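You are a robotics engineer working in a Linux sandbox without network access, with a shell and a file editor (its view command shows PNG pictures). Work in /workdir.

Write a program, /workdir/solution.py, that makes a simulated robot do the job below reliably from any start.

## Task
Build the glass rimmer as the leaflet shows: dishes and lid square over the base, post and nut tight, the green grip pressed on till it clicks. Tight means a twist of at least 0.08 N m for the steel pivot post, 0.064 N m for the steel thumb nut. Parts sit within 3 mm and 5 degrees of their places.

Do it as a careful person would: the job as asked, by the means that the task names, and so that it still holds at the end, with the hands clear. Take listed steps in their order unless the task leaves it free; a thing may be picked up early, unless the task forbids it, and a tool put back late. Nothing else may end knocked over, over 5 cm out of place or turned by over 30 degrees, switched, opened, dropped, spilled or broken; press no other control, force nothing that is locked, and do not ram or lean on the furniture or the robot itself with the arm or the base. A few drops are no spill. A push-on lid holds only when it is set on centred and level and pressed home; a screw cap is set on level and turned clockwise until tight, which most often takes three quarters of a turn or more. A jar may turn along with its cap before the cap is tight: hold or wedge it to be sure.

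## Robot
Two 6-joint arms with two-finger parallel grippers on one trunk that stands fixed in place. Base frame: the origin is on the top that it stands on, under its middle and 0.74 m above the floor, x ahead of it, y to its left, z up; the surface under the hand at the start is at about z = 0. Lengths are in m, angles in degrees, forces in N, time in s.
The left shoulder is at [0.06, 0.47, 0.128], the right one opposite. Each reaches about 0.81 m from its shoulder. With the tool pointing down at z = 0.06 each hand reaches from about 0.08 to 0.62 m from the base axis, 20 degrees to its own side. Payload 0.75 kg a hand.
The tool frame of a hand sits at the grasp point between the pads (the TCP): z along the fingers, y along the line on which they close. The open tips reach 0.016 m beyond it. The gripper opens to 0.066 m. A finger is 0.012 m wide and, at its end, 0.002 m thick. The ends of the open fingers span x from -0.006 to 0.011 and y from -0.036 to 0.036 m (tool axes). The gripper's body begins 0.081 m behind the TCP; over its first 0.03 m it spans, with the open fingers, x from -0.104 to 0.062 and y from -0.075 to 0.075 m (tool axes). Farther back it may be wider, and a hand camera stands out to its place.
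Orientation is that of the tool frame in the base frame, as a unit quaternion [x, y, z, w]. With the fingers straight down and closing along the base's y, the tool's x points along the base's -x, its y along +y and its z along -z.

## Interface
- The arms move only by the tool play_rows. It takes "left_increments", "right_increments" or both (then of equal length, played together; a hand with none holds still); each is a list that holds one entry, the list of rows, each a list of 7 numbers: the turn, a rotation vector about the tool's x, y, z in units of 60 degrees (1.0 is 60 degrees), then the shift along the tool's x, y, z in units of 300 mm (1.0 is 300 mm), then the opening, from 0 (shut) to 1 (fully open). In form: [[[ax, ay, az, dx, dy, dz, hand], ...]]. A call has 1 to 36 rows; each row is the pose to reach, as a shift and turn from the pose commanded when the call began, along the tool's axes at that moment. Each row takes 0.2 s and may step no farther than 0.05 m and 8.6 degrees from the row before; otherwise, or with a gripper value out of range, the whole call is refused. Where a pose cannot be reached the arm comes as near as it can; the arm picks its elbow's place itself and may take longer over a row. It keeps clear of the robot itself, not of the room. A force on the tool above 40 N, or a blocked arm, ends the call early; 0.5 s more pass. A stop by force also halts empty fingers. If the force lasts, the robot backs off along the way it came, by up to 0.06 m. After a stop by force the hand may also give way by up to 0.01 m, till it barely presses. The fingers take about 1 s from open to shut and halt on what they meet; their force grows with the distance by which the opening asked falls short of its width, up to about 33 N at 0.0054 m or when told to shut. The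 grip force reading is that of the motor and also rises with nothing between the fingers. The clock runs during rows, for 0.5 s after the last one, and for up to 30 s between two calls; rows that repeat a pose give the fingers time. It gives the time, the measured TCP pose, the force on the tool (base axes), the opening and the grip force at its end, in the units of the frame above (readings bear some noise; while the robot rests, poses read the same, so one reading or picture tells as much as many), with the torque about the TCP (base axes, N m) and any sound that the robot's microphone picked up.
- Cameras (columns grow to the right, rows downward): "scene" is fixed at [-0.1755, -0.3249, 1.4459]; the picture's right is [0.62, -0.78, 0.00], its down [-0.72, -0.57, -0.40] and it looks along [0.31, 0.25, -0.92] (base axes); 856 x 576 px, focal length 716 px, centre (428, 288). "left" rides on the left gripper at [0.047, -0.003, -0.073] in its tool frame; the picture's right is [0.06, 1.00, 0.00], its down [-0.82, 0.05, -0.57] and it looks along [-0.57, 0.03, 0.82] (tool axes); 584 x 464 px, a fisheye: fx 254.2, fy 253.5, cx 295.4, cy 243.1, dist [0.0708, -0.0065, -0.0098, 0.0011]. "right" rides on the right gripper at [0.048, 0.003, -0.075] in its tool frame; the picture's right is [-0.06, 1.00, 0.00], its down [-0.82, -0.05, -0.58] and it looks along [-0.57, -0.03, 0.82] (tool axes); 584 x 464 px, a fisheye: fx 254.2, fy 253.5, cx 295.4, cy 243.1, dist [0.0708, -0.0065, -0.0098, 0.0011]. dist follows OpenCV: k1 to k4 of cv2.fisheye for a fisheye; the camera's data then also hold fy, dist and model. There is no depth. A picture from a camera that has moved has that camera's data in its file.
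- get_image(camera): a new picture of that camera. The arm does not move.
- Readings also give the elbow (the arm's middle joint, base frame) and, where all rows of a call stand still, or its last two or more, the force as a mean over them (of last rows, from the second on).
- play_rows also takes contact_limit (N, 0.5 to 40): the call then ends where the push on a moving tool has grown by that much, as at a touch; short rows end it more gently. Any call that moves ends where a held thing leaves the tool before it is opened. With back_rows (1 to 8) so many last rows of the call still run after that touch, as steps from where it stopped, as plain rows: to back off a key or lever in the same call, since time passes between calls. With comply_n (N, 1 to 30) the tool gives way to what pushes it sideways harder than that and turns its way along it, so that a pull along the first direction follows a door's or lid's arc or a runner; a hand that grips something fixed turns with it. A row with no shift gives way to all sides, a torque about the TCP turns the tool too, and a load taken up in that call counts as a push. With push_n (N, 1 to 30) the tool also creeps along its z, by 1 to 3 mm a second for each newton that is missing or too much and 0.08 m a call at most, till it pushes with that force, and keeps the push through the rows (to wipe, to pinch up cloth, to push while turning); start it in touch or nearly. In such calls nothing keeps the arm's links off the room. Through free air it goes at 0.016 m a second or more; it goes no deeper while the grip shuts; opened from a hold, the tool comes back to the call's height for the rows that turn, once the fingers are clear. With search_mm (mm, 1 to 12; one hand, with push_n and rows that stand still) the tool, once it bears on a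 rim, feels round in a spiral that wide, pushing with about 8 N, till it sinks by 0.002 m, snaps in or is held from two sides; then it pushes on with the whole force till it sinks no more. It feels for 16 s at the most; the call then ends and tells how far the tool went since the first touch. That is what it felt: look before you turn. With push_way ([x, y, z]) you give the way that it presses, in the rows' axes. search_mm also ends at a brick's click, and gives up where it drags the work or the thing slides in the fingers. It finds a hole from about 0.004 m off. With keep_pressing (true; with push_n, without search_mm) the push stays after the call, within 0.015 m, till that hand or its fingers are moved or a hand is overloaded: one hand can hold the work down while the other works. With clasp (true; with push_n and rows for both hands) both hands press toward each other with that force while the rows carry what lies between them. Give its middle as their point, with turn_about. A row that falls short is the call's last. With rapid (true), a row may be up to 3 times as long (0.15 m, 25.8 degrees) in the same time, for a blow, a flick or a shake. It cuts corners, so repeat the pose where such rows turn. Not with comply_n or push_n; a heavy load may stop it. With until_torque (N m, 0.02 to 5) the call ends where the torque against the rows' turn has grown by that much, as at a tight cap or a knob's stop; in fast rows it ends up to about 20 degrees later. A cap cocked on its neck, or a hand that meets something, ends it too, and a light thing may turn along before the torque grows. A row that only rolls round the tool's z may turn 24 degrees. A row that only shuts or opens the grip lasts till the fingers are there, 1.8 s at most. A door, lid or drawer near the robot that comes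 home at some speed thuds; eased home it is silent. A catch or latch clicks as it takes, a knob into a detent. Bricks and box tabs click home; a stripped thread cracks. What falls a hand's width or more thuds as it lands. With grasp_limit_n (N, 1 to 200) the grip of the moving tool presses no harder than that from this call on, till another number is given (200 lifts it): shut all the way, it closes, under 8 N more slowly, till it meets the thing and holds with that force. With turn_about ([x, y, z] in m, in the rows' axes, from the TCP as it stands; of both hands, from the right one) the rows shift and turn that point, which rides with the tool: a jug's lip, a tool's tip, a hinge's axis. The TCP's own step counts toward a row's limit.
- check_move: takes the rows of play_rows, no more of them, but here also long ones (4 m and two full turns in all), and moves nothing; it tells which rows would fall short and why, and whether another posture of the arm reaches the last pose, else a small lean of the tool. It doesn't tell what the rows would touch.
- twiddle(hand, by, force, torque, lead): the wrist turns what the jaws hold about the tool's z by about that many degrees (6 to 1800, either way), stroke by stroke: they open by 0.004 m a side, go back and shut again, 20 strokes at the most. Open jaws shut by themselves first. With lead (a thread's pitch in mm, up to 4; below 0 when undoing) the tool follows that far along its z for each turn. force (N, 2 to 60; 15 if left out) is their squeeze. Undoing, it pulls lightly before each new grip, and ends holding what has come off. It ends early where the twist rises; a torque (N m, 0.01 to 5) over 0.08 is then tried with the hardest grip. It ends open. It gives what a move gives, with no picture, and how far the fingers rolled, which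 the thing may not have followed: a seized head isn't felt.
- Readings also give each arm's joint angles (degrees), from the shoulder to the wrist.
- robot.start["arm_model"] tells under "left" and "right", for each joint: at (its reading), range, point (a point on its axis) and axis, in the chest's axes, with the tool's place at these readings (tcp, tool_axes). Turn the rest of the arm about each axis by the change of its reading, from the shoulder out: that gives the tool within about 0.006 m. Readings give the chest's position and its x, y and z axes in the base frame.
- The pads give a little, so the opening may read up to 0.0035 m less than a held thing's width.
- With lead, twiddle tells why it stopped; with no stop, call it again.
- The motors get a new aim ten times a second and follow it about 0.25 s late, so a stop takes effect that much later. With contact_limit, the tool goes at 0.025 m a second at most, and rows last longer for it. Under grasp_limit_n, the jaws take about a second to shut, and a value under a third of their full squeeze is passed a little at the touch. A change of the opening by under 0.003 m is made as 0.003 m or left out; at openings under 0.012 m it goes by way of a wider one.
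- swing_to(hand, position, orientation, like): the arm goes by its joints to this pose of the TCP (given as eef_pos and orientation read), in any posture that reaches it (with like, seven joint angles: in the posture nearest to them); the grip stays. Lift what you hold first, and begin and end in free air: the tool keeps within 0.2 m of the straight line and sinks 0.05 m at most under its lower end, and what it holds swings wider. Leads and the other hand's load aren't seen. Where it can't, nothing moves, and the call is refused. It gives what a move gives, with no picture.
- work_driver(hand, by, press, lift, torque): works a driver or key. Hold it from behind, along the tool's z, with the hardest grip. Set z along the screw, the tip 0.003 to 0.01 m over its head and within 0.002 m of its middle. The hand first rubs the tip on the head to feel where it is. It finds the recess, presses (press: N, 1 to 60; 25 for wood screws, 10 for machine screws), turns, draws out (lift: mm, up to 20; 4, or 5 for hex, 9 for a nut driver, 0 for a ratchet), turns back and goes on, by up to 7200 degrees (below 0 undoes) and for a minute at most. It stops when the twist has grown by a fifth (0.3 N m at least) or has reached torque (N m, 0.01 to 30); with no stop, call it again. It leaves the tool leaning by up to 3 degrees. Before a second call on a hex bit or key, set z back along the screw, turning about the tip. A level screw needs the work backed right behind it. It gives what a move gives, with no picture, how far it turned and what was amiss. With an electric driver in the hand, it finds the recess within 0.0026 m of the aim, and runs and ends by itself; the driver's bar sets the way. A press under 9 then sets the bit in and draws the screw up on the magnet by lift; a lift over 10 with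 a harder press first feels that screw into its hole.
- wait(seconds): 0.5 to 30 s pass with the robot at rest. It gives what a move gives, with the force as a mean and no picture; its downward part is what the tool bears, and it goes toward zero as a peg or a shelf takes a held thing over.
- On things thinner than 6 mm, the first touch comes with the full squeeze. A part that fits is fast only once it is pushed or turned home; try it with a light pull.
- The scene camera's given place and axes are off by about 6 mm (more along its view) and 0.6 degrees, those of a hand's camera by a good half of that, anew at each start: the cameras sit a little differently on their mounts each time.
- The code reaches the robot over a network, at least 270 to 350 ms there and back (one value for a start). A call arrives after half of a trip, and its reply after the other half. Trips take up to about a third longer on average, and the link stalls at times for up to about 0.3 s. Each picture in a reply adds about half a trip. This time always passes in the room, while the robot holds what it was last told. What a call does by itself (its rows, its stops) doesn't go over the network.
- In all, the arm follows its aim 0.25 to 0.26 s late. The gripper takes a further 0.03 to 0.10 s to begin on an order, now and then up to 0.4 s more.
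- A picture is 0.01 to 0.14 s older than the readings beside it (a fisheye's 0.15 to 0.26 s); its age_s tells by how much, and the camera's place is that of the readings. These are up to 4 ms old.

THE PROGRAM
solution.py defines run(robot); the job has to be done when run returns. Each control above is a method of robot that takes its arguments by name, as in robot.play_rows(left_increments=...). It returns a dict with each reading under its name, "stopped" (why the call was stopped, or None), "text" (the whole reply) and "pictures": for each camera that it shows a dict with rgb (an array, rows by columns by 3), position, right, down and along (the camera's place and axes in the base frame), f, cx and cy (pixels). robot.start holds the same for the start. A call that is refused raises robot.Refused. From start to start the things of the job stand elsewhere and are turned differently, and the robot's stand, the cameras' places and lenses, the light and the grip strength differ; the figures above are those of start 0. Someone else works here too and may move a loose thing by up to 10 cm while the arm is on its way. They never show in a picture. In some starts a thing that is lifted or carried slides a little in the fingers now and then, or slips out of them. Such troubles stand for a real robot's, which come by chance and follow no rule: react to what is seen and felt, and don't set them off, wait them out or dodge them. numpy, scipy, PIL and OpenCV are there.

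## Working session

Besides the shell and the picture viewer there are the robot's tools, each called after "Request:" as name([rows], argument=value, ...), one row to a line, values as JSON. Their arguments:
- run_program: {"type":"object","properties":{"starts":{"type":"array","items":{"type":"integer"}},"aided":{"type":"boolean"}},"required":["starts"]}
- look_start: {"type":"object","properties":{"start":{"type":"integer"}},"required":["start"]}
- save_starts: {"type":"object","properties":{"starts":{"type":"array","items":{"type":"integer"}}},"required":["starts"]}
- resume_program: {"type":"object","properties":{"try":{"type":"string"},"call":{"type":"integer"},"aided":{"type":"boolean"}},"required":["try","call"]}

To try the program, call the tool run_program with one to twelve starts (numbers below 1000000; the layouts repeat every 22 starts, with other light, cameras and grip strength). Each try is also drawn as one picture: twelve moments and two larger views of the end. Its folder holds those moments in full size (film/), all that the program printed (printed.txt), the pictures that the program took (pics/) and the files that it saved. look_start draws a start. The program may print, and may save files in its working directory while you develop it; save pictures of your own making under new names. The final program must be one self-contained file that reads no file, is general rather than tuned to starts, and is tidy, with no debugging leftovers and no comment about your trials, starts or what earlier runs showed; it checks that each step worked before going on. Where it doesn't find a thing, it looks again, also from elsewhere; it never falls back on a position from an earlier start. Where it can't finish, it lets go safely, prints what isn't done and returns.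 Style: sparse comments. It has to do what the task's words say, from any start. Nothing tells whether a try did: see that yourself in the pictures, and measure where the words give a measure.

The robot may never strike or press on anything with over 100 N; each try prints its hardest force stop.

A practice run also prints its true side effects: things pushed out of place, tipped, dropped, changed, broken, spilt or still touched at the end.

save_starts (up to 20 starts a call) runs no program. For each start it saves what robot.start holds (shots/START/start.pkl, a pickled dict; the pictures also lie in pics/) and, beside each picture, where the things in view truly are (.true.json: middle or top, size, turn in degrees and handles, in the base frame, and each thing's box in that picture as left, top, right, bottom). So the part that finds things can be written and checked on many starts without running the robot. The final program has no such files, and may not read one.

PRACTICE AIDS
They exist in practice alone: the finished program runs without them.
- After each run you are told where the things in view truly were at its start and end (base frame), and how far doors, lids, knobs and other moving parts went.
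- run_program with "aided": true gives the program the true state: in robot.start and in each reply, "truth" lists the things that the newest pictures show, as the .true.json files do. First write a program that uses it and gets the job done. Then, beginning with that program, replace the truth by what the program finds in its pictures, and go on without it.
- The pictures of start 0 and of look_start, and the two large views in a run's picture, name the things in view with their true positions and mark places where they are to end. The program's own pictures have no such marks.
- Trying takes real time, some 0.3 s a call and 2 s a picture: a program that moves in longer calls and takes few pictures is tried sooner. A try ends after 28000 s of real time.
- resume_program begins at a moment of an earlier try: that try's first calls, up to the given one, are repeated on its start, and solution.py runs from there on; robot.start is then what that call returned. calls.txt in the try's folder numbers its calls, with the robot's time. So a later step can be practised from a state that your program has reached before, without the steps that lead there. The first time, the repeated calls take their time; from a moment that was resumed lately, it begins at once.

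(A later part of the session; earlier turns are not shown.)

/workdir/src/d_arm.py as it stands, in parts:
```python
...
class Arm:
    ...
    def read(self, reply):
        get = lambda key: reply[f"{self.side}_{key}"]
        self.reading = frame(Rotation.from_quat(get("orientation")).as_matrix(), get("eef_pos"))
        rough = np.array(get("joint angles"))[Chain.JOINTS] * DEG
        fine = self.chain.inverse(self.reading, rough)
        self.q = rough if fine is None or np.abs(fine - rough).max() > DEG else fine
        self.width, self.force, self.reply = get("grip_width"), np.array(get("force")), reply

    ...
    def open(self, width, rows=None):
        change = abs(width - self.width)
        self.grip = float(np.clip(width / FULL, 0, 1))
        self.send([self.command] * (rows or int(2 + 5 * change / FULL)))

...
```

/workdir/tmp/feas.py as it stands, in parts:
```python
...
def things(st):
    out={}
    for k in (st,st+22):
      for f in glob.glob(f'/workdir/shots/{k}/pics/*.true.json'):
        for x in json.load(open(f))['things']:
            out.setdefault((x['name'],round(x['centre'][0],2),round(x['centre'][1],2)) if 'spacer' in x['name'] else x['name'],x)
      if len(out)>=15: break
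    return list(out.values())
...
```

```bash
cd /workdir && cat src/a_core.py src/b_vision.py
```

```text
"""Builds the glass rimmer with two soft arms, guided by their hand cameras."""
import numpy as np
import cv2
from scipy import ndimage
from scipy.spatial.transform import Rotation

EX, EY, EZ = np.eye(3)
DEG = np.pi / 180


class Trouble(Exception):
    pass


# ---------------------------------------------------------------- geometry

def rot(vec):
    return cv2.Rodrigues(np.asarray(vec, float))[0]


def rotvec(R):
    return Rotation.from_matrix(R).as_rotvec()


def frame(R=None, p=(0, 0, 0)):
    T = np.eye(4)
    if R is not None:
        T[:3, :3] = R
    T[:3, 3] = p
    return T


def inv(T):
    return frame(T[:3, :3].T, -T[:3, :3].T @ T[:3, 3])


def apply(T, points):
    return np.asarray(points, float) @ T[:3, :3].T + T[:3, 3]


def shifted(T, d):
    return frame(T[:3, :3], T[:3, 3] + d)


def turned(T, vec, about):
    R = rot(vec)
    return frame(R @ T[:3, :3], about + R @ (T[:3, 3] - about))


def norm(v):
    return float(np.linalg.norm(v))


def unit(v):
    return np.asarray(v, float) / max(norm(v), 1e-12)


def wrap(a):
    return (a + np.pi) % (2 * np.pi) - np.pi


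def heading(a):
    return np.array([np.cos(a), np.sin(a), 0.0])


def yaw_of(T):
    return float(np.arctan2(T[1, 0] - T[0, 1], T[0, 0] + T[1, 1]))


def tilt_of(T):
    return float(np.arccos(np.clip(T[2, 2], -1, 1)))


def swing(a, b):
    """The shortest turn that takes direction a to direction b."""
    c = np.cross(a, b)
    return unit(c) * np.arctan2(norm(c), np.dot(a, b))


def upright(p, yaw=0.0):
    return frame(rot(EZ * yaw), p)


def down(p, yaw=0.0, pitch=0.0):
    """Tool pose with the fingers down; the camera looks, and pitch leans them, towards yaw."""
    return frame(rot(EZ * yaw) @ rot(EY * (np.pi - pitch)), p)


def gap(A, B):
    return np.r_[B[:3, 3] - A[:3, 3], rotvec(B[:3, :3] @ A[:3, :3].T)]


def between(A, B, t):
    d = gap(A, B) * t
    return frame(rot(d[3:]) @ A[:3, :3], A[:3, 3] + d[:3])


class Chain:
    """Kinematics of one arm."""

    JOINTS = [0, 1, 3, 4, 5, 6]

    def __init__(self, start, side):
        model = start["arm_model"][side]
        chest = frame(np.array(start["chest axes"]).T, start["chest position"])
        pick = lambda key: np.array(model[key], float)[self.JOINTS]
        self.zero = pick("at") * DEG
        self.limits = pick("range") * DEG
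        self.points = apply(chest, pick("point"))
        self.axes = np.array([unit(chest[:3, :3] @ a) for a in pick("axis")])
        self.tool = chest @ frame(Rotation.from_matrix(np.array(model["tool_axes"]).T).as_matrix(), model["tcp"])

    def forward(self, q):
        R, t = np.eye(3), np.zeros(3)
        axes, points = np.empty((6, 3)), np.empty((6, 3))
        for i in range(6):
            axes[i], points[i] = R @ self.axes[i], R @ self.points[i] + t
            R = R @ rot(self.axes[i] * (q[i] - self.zero[i]))
            t = points[i] - R @ self.points[i]
        T = frame(R, t) @ self.tool
        return T, np.vstack([np.cross(axes, T[:3, 3] - points).T, axes.T])

    def inverse(self, T, q):
        q = np.array(q, float)
        for _ in range(40):
            now, J = self.forward(q)
            e = gap(now, T)
            if np.abs(e).max() < 2e-6:
                return q
            step = np.linalg.solve(J.T @ J + 1e-6 * np.eye(6), J.T @ e)
            q += step * min(1.0, 0.5 / np.abs(step).max())
        return None


# ---------------------------------------------------------------- pictures

class Shot:
    """A fisheye picture. pose is the camera's place; hidden marks pixels that show no scene."""

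    def __init__(self, picture):
        self.rgb = np.asarray(picture["rgb"])
        axes = np.array([picture[k] for k in ("right", "down", "along")], float).T
        self.pose = frame(Rotation.from_matrix(axes).as_matrix(), picture["position"])
        self.focal = np.array([picture["f"], picture.get("fy", picture["f"])], float)
        self.centre = np.array([picture["cx"], picture["cy"]], float) - 0.5
        self.dist = np.array(picture["dist"], float) if picture.get("model") == "fisheye" else None
        self.size = np.array(self.rgb.shape[1::-1])
        self.tone = np.sqrt(self.rgb.astype(np.float32) + 6) * 16
        self.hidden = np.zeros(self.rgb.shape[:2], np.uint8)
        self.layers = {}

    def bend(self, angle):
        a2, k = angle * angle, self.dist
        return angle * (1 + a2 * (k[0] + a2 * (k[1] + a2 * (k[2] + a2 * k[3]))))

    def pixels(self, local):
        if self.dist is None:
            return local[..., :2] / np.maximum(local[..., 2:], 1e-6) * self.focal + self.centre
        r = np.maximum(np.hypot(local[..., 0], local[..., 1]), 1e-9)
        angle = np.minimum(np.arctan2(r, local[..., 2]), 1.5)
        return local[..., :2] * (self.bend(angle) / r)[..., None] * self.focal + self.centre

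    def project(self, points):
        return self.pixels(apply(inv(self.pose), points))

    def rays(self, uv):
        m = (np.asarray(uv, float) - self.centre) / self.focal
        r = np.maximum(np.hypot(m[..., 0], m[..., 1]), 1e-9)
        table = np.linspace(0, 1.5, 600)
        angle = np.arctan(r) if self.dist is None else np.interp(r, self.bend(table), table)
        local = np.concatenate([m * (np.sin(angle) / r)[..., None], np.cos(angle)[..., None]], -1)
        return local @ self.pose[:3, :3].T

    def on_level(self, uv, z):
        d, eye = self.rays(uv), self.pose[:3, 3]
        return eye + d * ((z - eye[2]) / np.minimum(d[..., 2], -1e-3))[..., None]

    def sees(self, uv):
        ij = np.rint(uv).astype(int)
        inside = ((ij >= 2) & (ij < self.size - 2)).all(-1)
        ij = np.clip(ij, 0, self.size - 1)
        return inside & (self.hidden[ij[..., 1], ij[..., 0]] == 0)

    def smooth(self, sigma):
        if sigma not in self.layers:
            self.layers[sigma] = cv2.GaussianBlur(self.tone, (0, 0), sigma)
        return self.layers[sigma]


def sample(image, uv):
    uv = np.asarray(uv, np.float32)
    flat = uv.reshape(-1, 2)
    padded = np.zeros((-(-len(flat) // 1024) * 1024, 2), np.float32)
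    padded[:len(flat)] = flat
    out = cv2.remap(image, padded.reshape(-1, 1024, 2), None, cv2.INTER_LINEAR, borderMode=cv2.BORDER_REPLICATE)
    return out.reshape(len(padded), -1)[:len(flat)].reshape(uv.shape[:-1] + image.shape[2:])


class Shape:
    """Edges of a part, and the tubes that can hide them, in its own frame."""

    def __init__(self):
        self.edges = np.zeros((0, 7))
        self.rods = []
        self.tubes = []

    def add(self, points, tangents, weight):
        rows = np.c_[points, np.broadcast_to(tangents, points.shape), np.full(len(points), weight)]
        self.edges = np.vstack([self.edges, rows])
        return self

    def circle(self, x, radius, z, n, weight=1.0, arc=(-180, 180), y=0.0):
        a = (arc[0] + (np.arange(n) + 0.5) / n * (arc[1] - arc[0])) * DEG
        c, s = np.cos(a), np.sin(a)
        return self.add(np.c_[x + radius * c, y + radius * s, np.full(n, z)], np.c_[-s, c, 0 * a], weight)

    def line(self, a, b, n, weight=1.0):
        a, b = np.array(a, float), np.array(b, float)
        return self.add(a + (np.arange(n)[:, None] + 0.5) / n * (b - a), unit(b - a), weight)

    def tube(self, x, inner, outer, low, high, n=0, weight=1.0):
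        self.tubes.append((x, inner, outer, low, high))
        if n:
            self.rods.append((x, outer, low, high, n, weight))
        return self

    def joined(self, other, x=0.0, z=0.0):
        out = Shape()
        out.edges = np.vstack([self.edges, other.edges + [x, 0, z, 0, 0, 0, 0]])
        out.rods = self.rods + [(a + x, r, lo + z, hi + z, n, w) for a, r, lo, hi, n, w in other.rods]
        out.tubes = self.tubes + [(a + x, i, o, lo + z, hi + z) for a, i, o, lo, hi in other.tubes]
        return out

    def hides(self, points, eye, margin=-0.0004):
        d = eye - points
        dz = np.where(np.abs(d[:, 2]) < 1e-9, 1e-9, d[:, 2])
        flat = np.maximum((d[:, :2] ** 2).sum(1), 1e-12)
        out = np.zeros(len(points), bool)
        for x, inner, outer, low, high in self.tubes:
            ta, tb = (low - margin - points[:, 2]) / dz, (high + margin - points[:, 2]) / dz
            t0, t1 = np.maximum(np.minimum(ta, tb), 0), np.minimum(np.maximum(ta, tb), 1)
            p = points[:, :2] - (x, 0)
            radius = lambda t: np.hypot(*(p + d[:, :2] * t[:, None]).T)
            nearest = radius(np.minimum(np.maximum(-(p * d[:, :2]).sum(1) / flat, t0), t1))
            farthest = np.maximum(radius(t0), radius(t1))
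            out |= (t1 > t0) & (nearest < outer + margin) & (farthest > inner - margin if inner else True)
        return out

    def outline(self, eye):
        rows = [self.edges]
        for x, radius, low, high, n, weight in self.rods:
            dx, dy = eye[0] - x, eye[1]
            half = np.arccos(min(1.0, radius / max(np.hypot(dx, dy), 1e-9)))
            for a in np.arctan2(dy, dx) + np.array([half, -half]):
                block = np.tile([x + radius * np.cos(a), radius * np.sin(a), 0, 0, 0, 1, weight * (half > 0.5)], (n, 1))
                block[:, 2] = low + (np.arange(n) + 0.5) / n * (high - low)
                rows.append(block)
        return np.vstack(rows)


def visible_edges(shot, shape, T, blockers=()):
    """Rows of the shape's edges that the camera can see, with their pixels and normals there."""
    eye = shot.pose[:3, 3]
    local_eye = apply(inv(T), eye)
    rows = shape.outline(local_eye)
    world = apply(T, rows[:, :3])
    uv = shot.project(world)
    along = shot.project(world + rows[:, 3:6] @ T[:3, :3].T * 1e-4) - uv
    normal = along[:, ::-1] * (1, -1) / np.maximum(np.linalg.norm(along, axis=1), 1e-12)[:, None]
    keep = (rows[:, 6] > 0) & shot.sees(uv) & ~shape.hides(rows[:, :3], local_eye)
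    for other, pose in blockers:
        keep &= ~other.hides(apply(inv(pose), world), apply(inv(pose), eye), 0.001)
    return keep, rows, uv, normal


def edge_profiles(shot, uv, normal, reach, sigma):
    steps = np.arange(-reach - 1, reach + 1.01, 0.5)
    across = uv[:, None] + steps[None, :, None] * normal[:, None]
    side = (normal[:, ::-1] * (1, -1))[:, None]
    image = shot.smooth(sigma)
    colour = (sample(image, across) + sample(image, across + side) + sample(image, across - side)) / 3
    strength = np.linalg.norm(colour[:, 2:] - colour[:, :-2], axis=2)
    return steps[1:-1], strength * shot.sees(across)[:, 1:-1]


def nearest_edges(shot, uv, normal, reach):
    """Offset along each normal of the likeliest edge, and its strength."""
    steps, strength = edge_profiles(shot, uv, normal, reach, 0.6 if reach < 4 else 1.0)
    mid = strength[:, 1:-1]
    peak = (mid > strength[:, :-2]) & (mid >= strength[:, 2:]) & (strength[:, :-2] > 0) & (strength[:, 2:] > 0)
    merit = peak * mid / (mid + 12) * np.exp(-0.5 * (steps[1:-1] / (0.8 * reach)) ** 2)
    k, i = merit.argmax(1) + 1, np.arange(len(uv))
    a, b, c = strength[i, k - 1], strength[i, k], strength[i, k + 1]
    shift = np.clip(0.5 * (a - c) / np.minimum(a - 2 * b + c, -1e-6), -0.5, 0.5)
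    return steps[k] + 0.5 * shift, b * (merit.max(1) > 0)


class Fit:
    """A fitted pose, the share of edges that agree with it, and how strongly they pin it."""

    def __init__(self, pose, score=0.0, seen=0.0, information=None, pull=None):
        self.pose, self.score, self.seen, self.information, self.pull = pose, score, seen, information, pull


def refine(shot, shape, T, slack, reaches=(6, 4, 3, 2, 2), prior=None, blockers=()):
    """Moves the pose till the shape's edges lie on the picture's. slack bounds its six freedoms round prior."""
    prior = T if prior is None else prior
    stiffness = np.diag(1 / np.square(slack)) if np.ndim(slack) == 1 else np.linalg.inv(slack)
    for reach in reaches:
        keep, rows, uv, normal = visible_edges(shot, shape, T, blockers)
        if keep.sum() < 8:
            return Fit(T)
        rows, uv, normal = rows[keep], uv[keep], normal[keep]
        offset, strength = nearest_edges(shot, uv, normal, reach)
        goal = uv + offset[:, None] * normal
        trust = rows[:, 6] * strength ** 2 / (strength ** 2 + 25)
        for _ in range(3):
            world = apply(T, rows[:, :3])
            now = shot.project(world[:, None] + np.vstack([np.zeros(3), np.eye(3) * 1e-5]))
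            slope = ((now[:, 1:] - now[:, :1]) * normal[:, None]).sum(2) / 1e-5
            J = np.c_[slope, np.cross(world - T[:3, 3], slope)]
            miss = ((goal - now[:, 0]) * normal).sum(1)
            w = trust / (1 + (miss / (0.3 * reach)) ** 2) ** 2
            information, pull = J.T @ (J * w[:, None]), J.T @ (w * miss)
            step = np.linalg.solve(information + stiffness, pull + stiffness @ gap(T, prior))
            T = frame(rot(step[3:]) @ T[:3, :3], T[:3, 3] + step[:3])
    score = (trust * np.exp(-0.5 * (miss / 0.8) ** 2)).sum() / rows[:, 6].sum()
    unmasked = (~shape.hides(shape.edges[:, :3], apply(inv(T), shot.pose[:3, 3]))).sum()
    return Fit(T, score, min(1.0, len(rows) / unmasked), information, pull - information @ step)


def sweep(shot, shape, T, moves, sigma, blockers=()):
    """Edge support for each small move (shift and turn) of the pose."""
    keep, rows, uv, normal = visible_edges(shot, shape, T, blockers)
    if keep.sum() < 8:
        return np.zeros(len(moves))
    arm = rows[keep, :3] @ T[:3, :3].T
    turns = Rotation.from_rotvec(moves[:, 3:]).as_matrix()
    at = shot.project(T[:3, 3] + moves[:, None, :3] + arm @ turns.transpose(0, 2, 1))
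    image, n = shot.smooth(sigma), normal[keep] * sigma
    t = n[:, ::-1] * (1, -1)
    step = lambda d: np.linalg.norm(sample(image, at + d) - sample(image, at - d), axis=2)
    strength = np.maximum(step(n) - 1.5 * step(t), 0)
    return (strength / (strength + 15) * shot.sees(at)) @ rows[keep, 6] / rows[keep, 6].sum()


def lattice(*ranges):
    axes = [np.linspace(-r, r, 2 * int(round(r / s)) + 1) for r, s in ranges]
    return np.stack(np.meshgrid(*axes, indexing="ij"), -1).reshape(-1, len(ranges))
```

```bash
cd /workdir && cat src/c_shapes.py src/d_arm.py src/e_map.py
```

```text
# ---------------------------------------------------------------- the gripper and the parts

FULL = 0.066
TIP = np.array([0.003, 0, 0.016])
BLADE = [(-0.002, 0, 0.016), (0.008, 0, 0.016), (0.008, 0.002, 0.016), (-0.027, 0.007, -0.053),
         (0.0185, 0.0052, -0.039), (0.0185, 0.026, -0.039)]
KNUCKLE = [(x, y, z) for y in (0.006, 0.027) for x, z in ((0.0215, -0.041), (0.026, -0.046), (0.026, -0.056), (0.0185, -0.039))]
CARRIAGE = [(x, y, z) for x in (-0.024, 0.021) for y in (0.007, 0.027) for z in (-0.051, -0.08)]


def finger_shape(width):
    s = Shape()
    for side in (1, -1):
        at = lambda x, y, z: (x, side * (y + width / 2), z)
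        s.line(at(-0.00254, 0.0002, 0.014), at(-0.02403, 0.00621, -0.045), 24)
        s.line(at(0.00846, 0.00267, 0.014), at(0.01244, 0.01156, -0.006), 16)
        s.line(at(-0.001, 0, 0.016), at(0.007, 0, 0.016), 8)
    return s


def gripper_mask(shot, tool, width):
    mask = np.zeros(shot.rgb.shape[:2], np.uint8)
    pieces = [(np.array(p) + (0, width / 2, 0)) * (1, side, 1) for p in (BLADE, KNUCKLE, CARRIAGE) for side in (1, -1)]
    t = np.linspace(0, 1, 9)[:, None, None, None]
    for p in pieces:
        uv = shot.project(apply(tool, (p[:, None] * t + p[None] * (1 - t)).reshape(-1, 3)))
        cv2.fillConvexPoly(mask, cv2.convexHull(np.rint(uv).astype(np.int32)), 1)
    v, u = np.indices(mask.shape)
    mask[(np.hypot(u - shot.centre[0], v - shot.centre[1]) > 290) | (v > shot.centre[1] + 175)] = 1
    return cv2.dilate(mask, cv2.getStructuringElement(cv2.MORPH_ELLIPSE, (7, 7)))


RIM, ARM_LENGTH, EYE = 0.06, 0.082, 0.0145
PIVOT = np.array([ARM_LENGTH, 0, 0])


def eye_shape(height):
    s = Shape().tube(ARM_LENGTH, 0.0075, EYE, 0, height).tube(0.065, 0, 0.0088, 0, height)
    for z in (0, height):
        s.circle(ARM_LENGTH, EYE, z, 26, 1.5, (-138, 138)).circle(ARM_LENGTH, 0.0075, z, 14, 0.7)
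        for y in (-0.009, 0.009):
            s.line((RIM, y, z), (0.07, y, z), 4)
    return s


def dish_shape():
    s = eye_shape(0.01).tube(0, 0.057, RIM, 0, 0.022, 4).tube(0, 0, RIM, 0, 0.003)
    return s.circle(0, RIM, 0.022, 90).circle(0, 0.057, 0.022, 50, 0.6).circle(0, 0.0597, 0, 70, 1, (12, 348))


def lid_shape():
    s = eye_shape(0.006).tube(0, 0, RIM, 0, 0.0035).tube(0, 0, 0.0108, 0.004, 0.014, 3, 0.5)
    s.tube(0, 0, 0.0048, 0.014, 0.025, 3, 0.5).circle(0, 0.0042, 0.0255, 8, 0.5)
    s.circle(0, 0.0108, 0.014, 16, 0.5).circle(0, 0.0108, 0.0035, 16, 0.5)
    return s.circle(0, RIM, 0.0035, 90, 1, (12, 348)).circle(0, RIM, 0, 70, 1, (12, 348))


def base_shape():
    s = Shape().circle(0, RIM, 0.026, 90).circle(0, 0.0573, 0.026, 40, 0.5).circle(0, 0.0595, 0, 70, 1, (24, 336))
    s.circle(0, 0.0569, 0.0074, 40, 0.4)
    half, end, corner = 0.019, 0.1, 0.015
    for z in (0, 0.006):
        for side in (-1, 1):
            s.line((RIM, side * half, z), (end - corner, side * half, z), 8)
            s.circle(end - corner, corner, z, 7, 1, (0, 90 * side), side * (half - corner))
        s.line((end, corner - half, z), (end, half - corner, z), 3)
    s.tube(0.081, 0, 0.0185, 0, 0.006).tube(0.068, 0, 0.0185, 0, 0.006)
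    return s.tube(0, 0.0573, RIM, 0, 0.026, 4).tube(0, 0, RIM, 0, 0.006)


def stud_shape():
    return Shape().tube(0, 0, 0.004, 0.006, 0.0168, 4).circle(0, 0.0035, 0.0173, 10)


def post_shape():
    s = Shape().tube(0, 0, 0.012, 0, 0.0197, 4, 0.5).circle(0, 0.0119, 0, 20, 0.5).circle(0, 0.0119, 0.0197, 30)
    s.tube(0, 0, 0.0069, 0.02, 0.0922, 14, 0.6).circle(0, 0.0069, 0.02, 12).circle(0, 0.0069, 0.0922, 20)
    return s.tube(0, 0, 0.004, 0.093, 0.106, 4).circle(0, 0.0036, 0.1067, 12)


def ring_shape(top, bottom, bore, height, n, low=1.0):
    s = Shape().circle(0, top, height, n).circle(0, bottom, 0, n, low)
    s.tube(0, bore, min(top, bottom), 0, height, 3 * (top - bottom < 0.001), low).tube(0, bore, top, 0.8 * height, height)
    return s.circle(0, bore, height, n // 2).circle(0, bore, 0, n // 2, 0.5) if bore else s


class Part:
    """A part's measures and what is known of its place. Its frame lies at the middle of its underside."""

    def __init__(self, name, shape, radius, height):
        self.name, self.shape, self.radius, self.height = name, shape, radius, height
        self.kind = name.split()[-1]
        self.eyed = self.kind in ("base", "dish", "lid")
        self.pose = None


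def rimmer_parts():
    spacer = lambda: Part("brass spacer", ring_shape(0.0129, 0.0128, 0.0083, 0.012, 32), 0.013, 0.012)
    dish = lambda colour: Part(f"{colour} dish", dish_shape(), RIM, 0.022)
    return [Part("black base", base_shape().joined(stud_shape(), ARM_LENGTH), RIM, 0.026),
            Part("steel post", post_shape(), 0.012, 0.107),
            Part("yellow sponge", ring_shape(0.052, 0.0518, 0.026, 0.017, 70), 0.052, 0.017),
            dish("white"), spacer(), dish("pink"), spacer(), dish("red"), spacer(),
            Part("black lid", lid_shape(), RIM, 0.004),
            Part("steel nut", ring_shape(0.0143, 0.0142, 0.004, 0.017, 36, 0.4), 0.015, 0.017),
            Part("green grip", ring_shape(0.0137, 0.0115, 0, 0.0188, 36), 0.014, 0.02)]


# ---------------------------------------------------------------- the arms

class Arm:
    """One soft arm. Poses are true ones: the readings, corrected by what the camera has shown."""

    def __init__(self, robot, side):
        self.robot, self.side = robot, side
        self.chain = Chain(robot.start, side)
        self.errors = np.zeros(16)
        self.mount = None
        self.read(robot.start)
        self.command, self.grip = self.q.copy(), min(1.0, self.width / FULL)
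        self.sag = np.array([-0.1, -0.6, -0.1, 0.5, 0, -0.2]) * DEG
        self.play = np.array([0.35, 0.7, 0.35, 0.15, 0.25, 0.25]) * DEG
        self.unsure = np.ones(6, bool)

    def read(self, reply):
        get = lambda key: reply[f"{self.side}_{key}"]
        self.reading = frame(Rotation.from_quat(get("orientation")).as_matrix(), get("eef_pos"))
        rough = np.array(get("joint angles"))[Chain.JOINTS] * DEG
        fine = self.chain.inverse(self.reading, rough)
        self.q = rough if fine is None or np.abs(fine - rough).max() > DEG else fine
        self.width, self.force, self.reply = get("grip_width"), np.array(get("force")), reply

    def influence(self, q):
        """How offsets, bending under gravity and passing errors change each joint's angle."""
        T, J = self.chain.forward(q)
        moment = lambda back: -(J[2] + np.cross(J[3:].T, -back * T[:3, 2])[:, 2])
        hand, wrist = moment(0.1), moment(0.2)
        load = np.r_[0, (hand[1:3] + wrist[1:3]) / 2, hand[3:5], 0]
        return np.c_[np.eye(6), np.diag(load)[:, 1:5], np.eye(6)]

    def true_joints(self, q):
        return q + self.influence(q) @ self.errors

    def tool(self, q=None):
        return self.chain.forward(self.true_joints(self.q if q is None else q))[0]

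    def solve(self, T, guess=None):
        """Joint readings that put the tool at T, or None."""
        if guess is None:
            out = T[:3, 3] - 0.2 * T[:3, 2] - self.chain.points[0]
            guess = np.array([np.arctan2(out[1], out[0]) * self.chain.axes[0][2], 0.2, 1.5, 0, 1.5, 0])
            guess[5] = rotvec(self.chain.forward(guess)[0][:3, :3].T @ T[:3, :3])[2] * self.chain.axes[5] @ self.chain.tool[:3, 2]
            guess = self.chain.inverse(T, guess)
            if guess is None:
                return None
            guess = wrap(guess)
        true = self.chain.inverse(T, guess)
        if true is None:
            return None
        q = true - self.influence(true - self.influence(true) @ self.errors) @ self.errors
        inside = (q > self.chain.limits[:, 0] + 3 * DEG).all() and (q < self.chain.limits[:, 1] - 3 * DEG).all()
        return q if inside and q[4] > 12 * DEG and abs(q[3]) < 80 * DEG else None

    def send(self, commands, **options):
        """Plays joint commands as rows of the tool. Returns why it stopped early, if it did."""
        poses, last = [], self.command
        for c in commands:
            step = gap(self.chain.forward(last)[0], self.chain.forward(c)[0])
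            n = int(max(norm(step[:3]) / 0.045, norm(step[3:]) / (8.2 * DEG))) + 1
            poses += [last + (c - last) * (k + 1) / n for k in range(n)]
            last = c
        for i in range(0, len(poses), 36):
            origin, rows = inv(self.chain.forward(self.command)[0]), []
            for c in poses[i:i + 36]:
                D = origin @ self.chain.forward(c)[0]
                rows.append([float(v) for v in (*rotvec(D[:3, :3]) / DEG / 60, *D[:3, 3] / 0.3, self.grip)])
            self.read(self.robot.play_rows(**{f"{self.side}_increments": [rows]}, **options))
            self.command = c
            if self.reply["stopped"]:
                self.lose_command()
                return self.reply["stopped"]
        return None

    def lose_command(self):
        self.command = self.q.copy()
        self.unsure[:] = True

    def follow(self, path, **options):
        """Leads each joint along the path by as much as its friction makes it trail."""
        lead, last, commands = self.command - self.q, self.q, []
        way, run = np.zeros(6), np.zeros(6)
        while len(commands) < len(path) or np.abs(wanted - lead).max() > 1e-4:
            q = path[min(len(commands), len(path) - 1)]
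            moving = np.abs(q - last) > 0.002 * DEG
            run = np.where(moving & (np.sign(q - last) != way), 0, run) + np.abs(q - last)
            way = np.where(moving, np.sign(q - last), way)
            wanted = np.where(way != 0, self.sag + way * self.play, lead)
            lead = lead + np.clip(wanted - lead, -0.35 * DEG, 0.35 * DEG)
            commands.append(q + lead)
            last = q
        before = self.q
        stopped = self.send(commands, **options)
        return stopped, way * ((np.abs(self.q - before) > 0.15 * DEG) & (run > 0.15 * DEG))

    def learn(self, way):
        surprise = np.clip(self.command - self.q - self.sag - way * self.play, -2 * DEG, 2 * DEG) * np.abs(way)
        self.sag += surprise * np.where(self.unsure, 0.9, 0.4)
        self.play = np.clip(self.play + 0.15 * way * surprise * ~self.unsure, 0.05 * DEG, 1.1 * DEG)
        self.unsure &= way == 0

    def line(self, goal, speed):
        end = self.solve(goal)
        if end is None:
            raise Trouble(f"the {self.side} arm can't reach {np.round(goal[:3, 3], 2)}")
        start, begin = self.tool(), self.q
        n = int(1.5 * max(norm(goal[:3, 3] - start[:3, 3]) / (0.2 * speed), np.abs(end - begin).max() / (7.5 * DEG))) + 3
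        path = []
        for t in (1 - np.cos(np.linspace(0, np.pi, n + 1)[1:-1])) / 2:
            guess = begin + t * (end - begin)
            q = self.solve(frame(self.tool(guess)[:3, :3], between(start, goal, t)[:3, 3]), guess)
            path.append(guess if q is None else q)
        return path + [end]

    def move(self, goal, speed=0.2):
        """Goes straight to the pose through free air."""
        for _ in range(3):
            stopped, way = self.follow(self.line(goal, speed))
            miss = gap(self.tool(), goal)
            if stopped:
                raise Trouble(f"the {self.side} arm was stopped: {stopped}")
            if norm(miss[:3]) < 0.025 and norm(miss[3:]) < 6 * DEG:
                return self.learn(way)
        raise Trouble(f"the {self.side} arm doesn't get to {np.round(goal[:3, 3], 2)}")

    def settle(self, goal, across=0.0007, height=0.0015, lean=0.8 * DEG, tries=8):
        """Closes the last millimetres, moving as few joints as will do, since each one sticks and slips."""
        scale = np.array([across, across, height, lean, lean, lean])
        jitter = np.array([0.05, 0.15, 0.2, 0.2, 0.15, 0.2]) * DEG
        creep = np.zeros(6)
        for _ in range(tries):
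            T, J = self.chain.forward(self.true_joints(self.q))
            miss, J = gap(T, goal) / scale, J / scale[:, None]
            if max(norm(miss[:2]), abs(miss[2]), norm(miss[3:5]), abs(miss[5])) < 1:
                return True
            plans = []
            for code in range(1, 64):
                use = np.array([code >> j & 1 for j in range(6)], bool)
                step = np.zeros(6)
                step[use] = np.linalg.lstsq(J[:, use], miss, rcond=None)[0]
                plans.append((norm(miss - J @ step) ** 2 + norm(J[:, use] * jitter[use]) ** 2, code, step))
            step = min(plans)[2]
            way, before = np.sign(step), self.q
            lead = self.sag + way * (self.play - 0.05 * DEG)
            held = self.command - self.q
            lead = np.where((creep == way) & (way * (held - lead) > -np.abs(step)), held - 0.5 * step + way * 0.05 * DEG, lead)
            target = np.where(way != 0, self.q + step + lead, self.command)
            n = int(np.clip(np.abs(target - self.command).max() / (0.3 * DEG), 2, 8))
            begin = self.command
            if self.send([begin + (target - begin) * np.sin(np.pi / 2 * (k + 1) / n) for k in range(n)]):
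                return False
            moved = way * (self.q - before) > 0.1 * DEG
            creep = way * ~moved
            self.learn(way * moved)
        return False

    def open(self, width, rows=None):
        change = abs(width - self.width)
        self.grip = float(np.clip(width / FULL, 0, 1))
        self.send([self.command] * (rows or int(2 + 5 * change / FULL)))

    def picture(self):
        return self.robot.get_image(camera=self.side)["pictures"][self.side]


# ---------------------------------------------------------------- where things are

class Map:
    """A Kalman filter over the errors of both arms and the poses of the parts."""

    PASSING = np.array([0.1, 0.1, 0.15, 0.25, 0.25, 0.25]) * DEG

    def __init__(self, arms, parts):
        self.arms, self.parts = arms, parts
        self.slots = {id(a): np.arange(19) + 19 * i for i, a in enumerate(arms)}
        self.slots.update({id(p): np.arange(6) + 19 * len(arms) + 6 * i for i, p in enumerate(parts)})
        doubt = np.r_[np.array([1.3, 1.2, 1, 2.5, 2, 2.8]) * DEG, [0.03] * 4, self.PASSING, [0.3 * DEG] * 3]
        self.P = np.diag(np.r_[np.tile(doubt, len(arms)), np.ones(6 * len(parts))] ** 2)
        self.last = {a.side: a.q for a in arms}

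    def fit_mount(self, arm, picture):
        """Finds how the camera sits on the hand from the outline of the open fingers."""
        shot, shape = Shot(picture), finger_shape(arm.width)
        shot.pose = inv(arm.reading) @ shot.pose
        moves = np.pad(lattice((0.012, 0.0015), (0.009, 0.0015), (0.015, 0.0015)), ((0, 0), (0, 3)))
        rough = frame(None, moves[sweep(shot, shape, np.eye(4), moves, 2).argmax(), :3])
        fit = refine(shot, shape, rough, [0.01] * 3 + [0.004] * 3)
        arm.nominal, arm.mount = shot.pose, inv(fit.pose) @ shot.pose
        return fit.score > 0.75

    def shoot(self, arm):
        for _ in range(4):
            shot, before = Shot(arm.picture()), arm.reading
            arm.reading = shot.pose @ inv(arm.nominal)
            moved = gap(before, arm.reading)
            if norm(moved[:3]) < 0.0006 and norm(moved[3:]) < 0.25 * DEG:
                break
        q = arm.chain.inverse(arm.reading, arm.q)
        arm.q = arm.q if q is None else q
        kept = 0.98 * np.exp(-norm(arm.q - self.last[arm.side]) / (120 * DEG))
        self.last[arm.side], i = arm.q, self.slots[id(arm)][10:16]
        arm.errors[10:] *= kept
        self.P[i] *= kept
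        self.P[:, i] *= kept
        self.P[i, i] += (1 - kept ** 2) * self.PASSING ** 2
        shot.arm, shot.pose = arm, arm.tool() @ arm.mount
        shot.hidden = gripper_mask(shot, arm.tool(), arm.width)
        return shot

    def put(self, part, pose, doubt):
        part.pose, i = pose, self.slots[id(part)]
        self.P[i], self.P[:, i] = 0, 0
        self.P[i, i] = np.square(doubt)

    def loosen(self, part, doubt):
        i = self.slots[id(part)]
        self.P[i, i] += np.square(doubt)

    def link(self, arm, point, part=None):
        """How each unknown moves a thing at this point as the arm's camera sees it."""
        T, J = arm.chain.forward(arm.true_joints(arm.q))
        mount = np.vstack([np.cross(T[:3, :3].T, T[:3, 3] - apply(T, TIP)).T, T[:3, :3]])
        twist = np.c_[J @ arm.influence(arm.q), mount]
        twist[:3] += np.cross(twist[3:].T, point - T[:3, 3]).T
        H = np.zeros((6, len(self.P)))
        H[:, self.slots[id(arm)]] = -twist
        if part is not None:
            H[:, self.slots[id(part)]] = np.eye(6)
        return H

    def doubt(self, arm, part):
        H = self.link(arm, part.pose[:3, 3], part)
        return H @ self.P @ H.T

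    def absorb(self, shot, part, fit):
        """Takes in a fit of the part. Edges are never quite true, least of all for a small thing's distance."""
        H = self.link(shot.arm, part.pose[:3, 3], part)
        ray = fit.pose[:3, 3] - shot.pose[:3, 3]
        size = max(part.radius, 0.3 * part.height)
        floor = np.diag([0.0002] * 3 + [0.002 * norm(ray) / size] * 3) ** 2
        floor[:3, :3] += np.outer(ray, ray) * (0.4 * norm(ray) / (size * shot.focal[0])) ** 2
        soften = np.linalg.inv(np.eye(6) + fit.information @ floor)
        information = soften @ fit.information
        evidence = soften @ (fit.information @ gap(part.pose, fit.pose) + fit.pull)
        gain = self.P @ H.T @ np.linalg.inv(np.eye(6) + information @ H @ self.P @ H.T)
        self.P = self.P - gain @ information @ H @ self.P
        self.P = (self.P + self.P.T) / 2
        self.shift(gain @ evidence)
        shot.pose = shot.arm.tool() @ shot.arm.mount

    def shift(self, step):
        for arm in self.arms:
            d = step[self.slots[id(arm)]]
            arm.errors += d[:16]
            arm.mount = turned(arm.mount, d[16:], TIP)
        for part in self.parts:
            if part.pose is not None:
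                d = step[self.slots[id(part)]]
                part.pose = frame(rot(d[3:]) @ part.pose[:3, :3], part.pose[:3, 3] + d[:3])


def search(shot, shape, T, doubt, blockers=(), starts=3):
    """Tries the shape all over the range of doubt round T and refines the best guesses."""
    spread, axes = np.linalg.eigh(doubt[:3, :3])
    pixel = norm(T[:3, 3] - shot.pose[:3, 3]) / shot.focal[0]
    reach = np.clip(3 * np.sqrt(spread), 1e-5, 0.03)
    step = max(2.5 * pixel, (reach.prod() / 250) ** (1 / 3))
    moves = lattice(*[(r, step) if r > step / 2 else (0, 1) for r in reach]) @ axes.T
    support = sweep(shot, shape, T, np.pad(moves, ((0, 0), (0, 3))), float(np.clip(round(0.7 * step / pixel), 2, 5)), blockers)
    fits = []
    for _ in range(starts):
        i = support.argmax()
        if support[i] < 0:
            break
        reaches = (8, 6, 4, 3, 2, 2) if step > 3 * pixel else (5, 4, 3, 2, 2)
        fits.append(refine(shot, shape, shifted(T, moves[i]), doubt, reaches, T, blockers))
        support[np.linalg.norm(moves - moves[i], axis=1) < 1.5 * step] = -1
    return max(fits, key=lambda f: f.score)
```

```bash
cd /workdir && cat tmp/exp.py tmp/ortho.py tmp/rep.py tmp/t1.py tmp/feas.py tmp/mont.py; ls runs; ls start0/pics
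```

```text
import pickle
np.set_printoptions(precision=2,suppress=True,linewidth=170)
def run(robot):
    LOG=[];B=[]
    A={h:Arm(robot,h) for h in('left','right')}
    def pic(a,tag):
        r=robot.get_image(camera=a.side); LOG.append(dict(tag=tag,side=a.side,pic=dict(r['pictures'][a.side]),q=a.q,T=a.reading,g=a.width,truth=r['truth']))
    TT=robot.start['truth'];T={x['name']:x for x in TT}
    def close(a,x,views):
        p=np.array(x['centre'])*[1,1,0];d=p-a.chain.points[0];az=np.arctan2(d[1],d[0])
        if norm(d[:2])<.2: return
        for back,z,dy,pitch in views:
            a.move(down(p-heading(az+dy)*back+EZ*z,az+dy,pitch));pic(a,x['name'])
    try:
      A['right'].move(down([.36,-.3,.19]));A['left'].move(down([.36,.3,.19]))
      for h,sg in(('left',1),('right',-1)):
        a=A[h]
        for p,yaw in(((.35,.35),140),((.38,.3),20),((.36,.28),-100),((.26,.2),150)):
            a.move(down([p[0],p[1]*sg,.18],(yaw if yaw!=150 else -200)*sg*DEG));pic(a,'survey')
        if sg>0:
            sp=sorted([x for x in TT if 'spacer' in x['name']],key=lambda x:x['centre'][0])
            close(a,sp[0],[(-.02,.11,0,0),(0,.07,1.5,0),(.01,.07,-1.2,0),(0,.12,0,0)])
            close(a,T['steel thumb nut'],[(-.02,.11,0,0),(0,.07,-.5,0),(0,.12,0,0)])
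        else:
            close(a,T['steel pivot post'],[(-.03,.18,1.,0),(0,.16,0,0),(.04,.15,-1.3,0),(.05,.15,-1.5,.5),(0,.18,-1,0)])
            if 'green lid grip' in T: close(a,T['green lid grip'],[(0,.17,0,0)])
        a.move(down([.28,.1*sg,.18],-sg*.8))
        a.move(down([.28,.02*sg,.14],-sg*.8));pic(a,'centre')
        a.move(down([.24,-.02*sg,.12],sg*.9));pic(a,'centre')
        a.move(down([.24,.0,.08],-sg*2.2));pic(a,'centre')
        a.move(down([.25,.1*sg,.16]));a.move(down([.36,.3*sg,.19]))
    except Trouble as e: print(e)
    finally:
      pickle.dump((dict(robot.start),LOG,B),open('log.pkl','wb'))
import pickle,sys,glob,time
sys.path.insert(0,'/workdir/tmp')
exec(''.join(open(f).read() for f in sorted(glob.glob('/workdir/src/*.py'))))
from plot import *
def pin(shot,target,fov,n=600,up=EZ):
    eye=shot.pose[:3,3];z=unit(np.array(target)-eye);x=unit(np.cross(z,up));y=np.cross(z,x)
    t=np.linspace(-1,1,n)*np.tan(fov*DEG/2);U,V=np.meshgrid(t,t)
    P=eye+z+U[...,None]*x+V[...,None]*y
    return cv2.remap(shot.rgb[...,::-1].copy(),shot.project(P).astype(np.float32),None,cv2.INTER_CUBIC)
def bright(im,g=.6): return (255*(im/255.)**g).astype(np.uint8)
exec(open('/workdir/tmp/ortho.py').read())
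np.set_printoptions(precision=2,suppress=True,linewidth=190)
NAMES={'black rimmer base':'black base','steel pivot post':'steel post','yellow sponge ring':'yellow sponge','white salt dish':'white dish','pink sugar dish':'pink dish','red spice dish':'red dish','black rimmer lid':'black lid','steel thumb nut':'steel nut','green lid grip':'green grip','brass spacer':'brass spacer'}
RUNS=['010_start17','011_start16']+[f'012_start{s}' for s in(0,4,10,13,42,31)]
def tpose(x):
    p=np.array(x['centre']);
    if x['size'][0]>.15: p=p-heading(x['yaw']*DEG)*(x['size'][0]/2-.06)
    p[2]-=x['size'][2]/2
    if not x['tilt']: p[2]=x['foot_top_z'][0]
    return upright(p,x['yaw']*DEG)
def overlay(shot,shape,T,im=None,col=(0,255,0),sc=2,blockers=()):
    if im is None:
        im=bright(shot.rgb[...,::-1].copy(),.7); im[shot.hidden>0]//=2; im=cv2.resize(im,None,fx=sc,fy=sc,interpolation=cv2.INTER_CUBIC)
    keep,rows,uv,n=visible_edges(shot,shape,T,blockers)
    for p in uv[keep]: cv2.circle(im,tuple(np.rint(((p+.5)*sc-.5)*8).astype(int).tolist()),6,col,-1,cv2.LINE_AA,3)
    return im
def zoom(shot,shape,T,n=220,txt='',blockers=(),pad=1.25):
    uv=shot.project(apply(T,shape.edges[:,:3]));c=(uv.min(0)+uv.max(0))/2;r=min((uv.max(0)-uv.min(0)).max()/2*pad+4,300);k=-n/2/r
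    M=np.array([[k,0,n/2-c[0]*k],[0,k,n/2-c[1]*k]]);im=cv2.warpAffine(bright(shot.rgb[...,::-1].copy(),.75),M,(n,n),flags=cv2.INTER_CUBIC)
    keep,rows,uv,_=visible_edges(shot,shape,T,blockers)
    for p in uv[keep]*k+M[:,2]: cv2.circle(im,tuple(np.rint(p*8).astype(int).tolist()),7,(0,0,255) if im[n//2,n//2,1]>1.3*im[n//2,n//2,2] else (0,255,0),-1,cv2.LINE_AA,3)
    cv2.putText(im,txt,(2,12),0,.42,(0,0,0),3);cv2.putText(im,txt,(2,12),0,.42,(255,255,255),1);return im
def sheet(ims,cols=8,out='/workdir/tmp/a.png'):
    ims=list(ims)
    while len(ims)%cols: ims.append(ims[0]*0)
    cv2.imwrite(out,np.vstack([np.hstack(ims[i:i+cols]) for i in range(0,len(ims),cols)]))
class Replay:
    def __init__(s,run):
        s.start,s.LOG,_=pickle.load(open(f'/workdir/runs/{run}/log.pkl','rb'))
        s.arms={h:Arm(s,h) for h in('left','right')};s.parts=rimmer_parts();s.map=Map(list(s.arms.values()),s.parts)
        for h,a in s.arms.items(): s.map.fit_mount(a,s.start['pictures'][h])
        T=[x for x in s.start['truth'] if x['name'] in NAMES];s.truth={}
        for p in s.parts:
            for x in T:
                if NAMES[x['name']]==p.name: T.remove(x);s.truth[id(p)]=x;break
    def shot(s,e):
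        a=s.arms[e['side']];a.q=e['q'];a.reading=e['T'];a.width=e['g'];a.picture=lambda:e['pic'];return s.map.shoot(a)
exec(open('/workdir/tmp/rep.py').read())
OUT=[]
for run in RUNS:
    R=Replay(run);M=R.map;t0=time.time()
    for p in R.parts:
        x=R.truth.get(id(p))
        if x and not x['tilt']: M.put(p,tpose(x),[.0006,.0006,.0003,.002,.002,.01])
    E=sorted(R.LOG,key=lambda e:e['tag']!='centre')
    for rep in range(2):
      for e in E:
        if e['tag']=='leaflet': continue
        s=R.shot(e)
        for p in sorted([p for p in R.parts if p.pose is not None],key=lambda p:-p.radius+.05*norm(p.pose[:3,3]-s.pose[:3,3])):
            ray=p.pose[:3,3]-s.pose[:3,3]
            if norm(ray[:2])>.25 or visible_edges(s,p.shape,p.pose)[0].sum()<25: continue
            S=M.doubt(s.arm,p);f=search(s,p.shape,p.pose,S);g=gap(p.pose,f.pose)
            if f.seen>.5 and f.score>.55: M.absorb(s,p,f)
            if rep and f.seen>.5: OUT.append(dict(run=run,e=R.LOG.index(e) if 0 else [i for i,l in enumerate(R.LOG) if l is e][0],name=p.name,score=f.score,seen=f.seen,cam=s.pose,pose=p.pose,fit=f.pose,g=g,hidden=np.packbits(s.hidden),sd=np.sqrt(np.diag(S))))
    print(run,round(time.time()-t0),*[(a.errors[:6]/DEG,a.errors[6:10]/DEG) for a in R.arms.values()])
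pickle.dump(OUT,open('tmp/fits.pkl','wb'))
for n in sorted({o['name'] for o in OUT}):
    O=[o for o in OUT if o['name']==n];g=np.array([o['g'] for o in O])
    print(n,len(O),'score',np.percentile([o['score'] for o in O],[0,10,50,90]),'innov',g.std(0)[:3]*1e3,g.std(0)[3:]/DEG,'mean z',round(g[:,2].mean()*1e3,2),'pred',np.mean([o['sd'] for o in O],0)[:3]*1e3)
exec(open('/workdir/tmp/geo.py').read())
import json
def things(st):
    out={}
    for k in (st,st+22):
      for f in glob.glob(f'/workdir/shots/{k}/pics/*.true.json'):
        for x in json.load(open(f))['things']:
            out.setdefault((x['name'],round(x['centre'][0],2),round(x['centre'][1],2)) if 'spacer' in x['name'] else x['name'],x)
      if len(out)>=15: break
    return list(out.values())
if __name__=='__main__':
  class R: start=pickle.load(open('/workdir/shots/0/start.pkl','rb'))
  A={h:Arm(R,h) for h in('left','right')}
  def corner(a,q):
    az=q[0]*a.chain.axes[0][2];d=.3*np.sin(q[1])-.025*np.cos(q[1]);return abs(a.chain.points[0][1]+d*np.sin(az))+.045*abs(np.cos(az))
  for st in range(22):
    s=f'{st:2d}'
    for x in things(st):
        if 'leaflet' in x['name']: s+=f" LF{x['centre'][1]:.3f}"
        if x['name'] in('red spice dish','white salt dish','black rimmer lid'):
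            T=true_pose(x);p=apply(T,[.08,0,0]);a=A['left' if p[1]>0 else 'right'];d=p-a.chain.points[0]
            qs=[a.solve(down([p[0],p[1],z],yaw_of(T)+np.pi)) for z in(.03,.08)]
            s+=f" | {x['name'][:3]} ({p[0]:.2f},{p[1]:.2f}) r{norm(d[:2]):.2f} rel{wrap(yaw_of(T)+np.pi-np.arctan2(d[1],d[0]))/DEG:4.0f} "+(' '.join('none' if q is None else f'{corner(a,q):.2f}' for q in qs) if p[1]>0 else '')
    print(s)
import sys,cv2,numpy as np
# usage: mont.py out cols scale files...
out,cols,sc=sys.argv[1],int(sys.argv[2]),float(sys.argv[3])
ims=[]
for f in sys.argv[4:]:
    im=cv2.imread(f)
    if 'left' in f.split('/')[-1] or 'right' in f.split('/')[-1]: im=im[::-1,::-1].copy()
    im=cv2.resize(im,(int(584*sc),int(464*sc)),interpolation=cv2.INTER_CUBIC if sc>1 else cv2.INTER_AREA)
    cv2.putText(im,f.split('/')[-1][:-4],(3,14),0,.5,(0,255,255),1)
    ims.append(im)
while len(ims)%cols: ims.append(ims[0]*0)
cv2.imwrite(out,np.vstack([np.hstack(ims[i:i+cols]) for i in range(0,len(ims),cols)]))
002_start1
004_start1
005_start1
006_start1
006_start23
006_start5
007_start1
007_start23
007_start27
007_start9
008_start5
009_start0
009_start10
009_start13
009_start16
009_start17
009_start2
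009_start20
009_start3
009_start4
009_start8
010_start17
011_start16
012_start0
012_start10
012_start13
012_start31
012_start4
012_start42
000_left.json
000_left.png
000_right.json
000_right.png
000_scene.json
000_scene.png
```

View /workdir/start0/pics/000_scene.png

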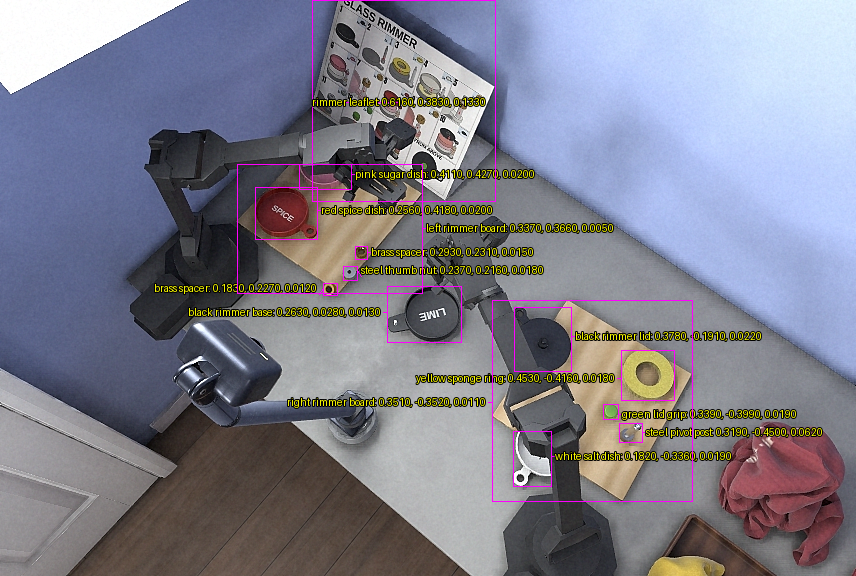

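View /workdir/start0/pics/000_right.png

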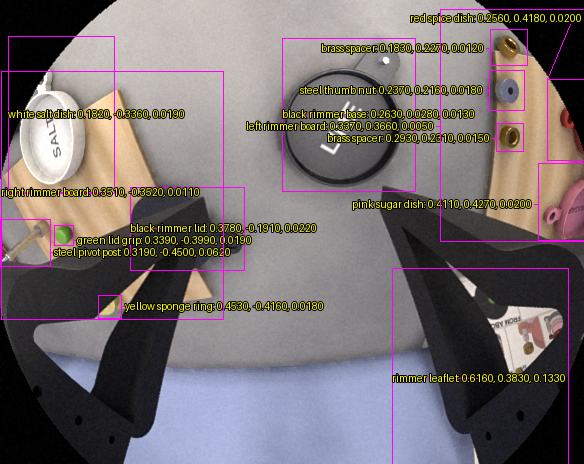

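```bash
cd /workdir && head -12 runs/012_start0/calls.txt | cut -c1-250; cat runs/012_start0/printed.txt | head; python - <<'E'
exec(open('/workdir/tmp/feas.py').read().split("if __name__")[0])
for st in (12,14,18,21):
    print(st)
    for x in things(st): print('  ',x['name'],np.round(x['centre'],3),x['yaw'],x['tilt'])
E
```

```text
1 3.3 s play_rows
2 6.2 s play_rows
3 12.8 s play_rows
4 13.2 s get_image
5 19.2 s play_rows
6 19.6 s get_image
7 25.8 s play_rows
8 26.1 s get_image
9 31.8 s play_rows
10 32.2 s get_image
11 39.6 s play_rows
12 39.9 s get_image
12
   black rimmer base [0.25 0.03 0.01] 126.0 0
   yellow sponge ring [ 0.45 -0.46  0.02] 44.0 0
   white salt dish [ 0.2  -0.29  0.02] -45.0 8
   brass spacer [0.4  0.26 0.01] -159.0 0
   pink sugar dish [0.43 0.39 0.02] -90.0 0
   brass spacer [0.48 0.24 0.01] 159.0 0
   red spice dish [0.28 0.36 0.02] 101.0 0
   brass spacer [0.33 0.19 0.01] 11.0 0
   black rimmer lid [ 0.43 -0.23  0.02] 165.0 0
   steel pivot post [ 0.32 -0.45  0.06] -179.0 0
   steel thumb nut [0.4  0.21 0.02] 0.0 0
   green lid grip [ 0.2  -0.44  0.02] 152.0 0
   left rimmer board [0.35 0.33 0.01] -90.0 0
   right rimmer board [ 0.35 -0.35  0.01] -89.0 0
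   rimmer leaflet [0.62 0.38 0.13] -90.0 0
14
   black rimmer base [ 0.21 -0.02  0.01] 116.0 0
   yellow sponge ring [ 0.44 -0.46  0.02] -58.0 0
   white salt dish [ 0.2  -0.27  0.02] -117.0 9
   brass spacer [0.35 0.27 0.01] 97.0 0
   pink sugar dish [0.43 0.39 0.02] -90.0 0
   brass spacer [0.2  0.24 0.01] 93.0 0
   red spice dish [0.24 0.47 0.02] 20.0 0
   brass spacer [0.28 0.18 0.01] -123.0 0
   black rimmer lid [ 0.49 -0.26  0.02] -177.0 0
   steel pivot post [ 0.31 -0.43  0.06] 177.0 0
   steel thumb nut [0.41 0.18 0.02] -169.0 0
   green lid grip [ 0.33 -0.28  0.02] 26.0 0
   left rimmer board [0.35 0.33 0.01] -90.0 0
   right rimmer board [ 0.36 -0.34  0.01] -93.0 0Traceback (most recent call last):
  File "<stdin>", line 4, in <module>
KeyError: 'yaw'
```

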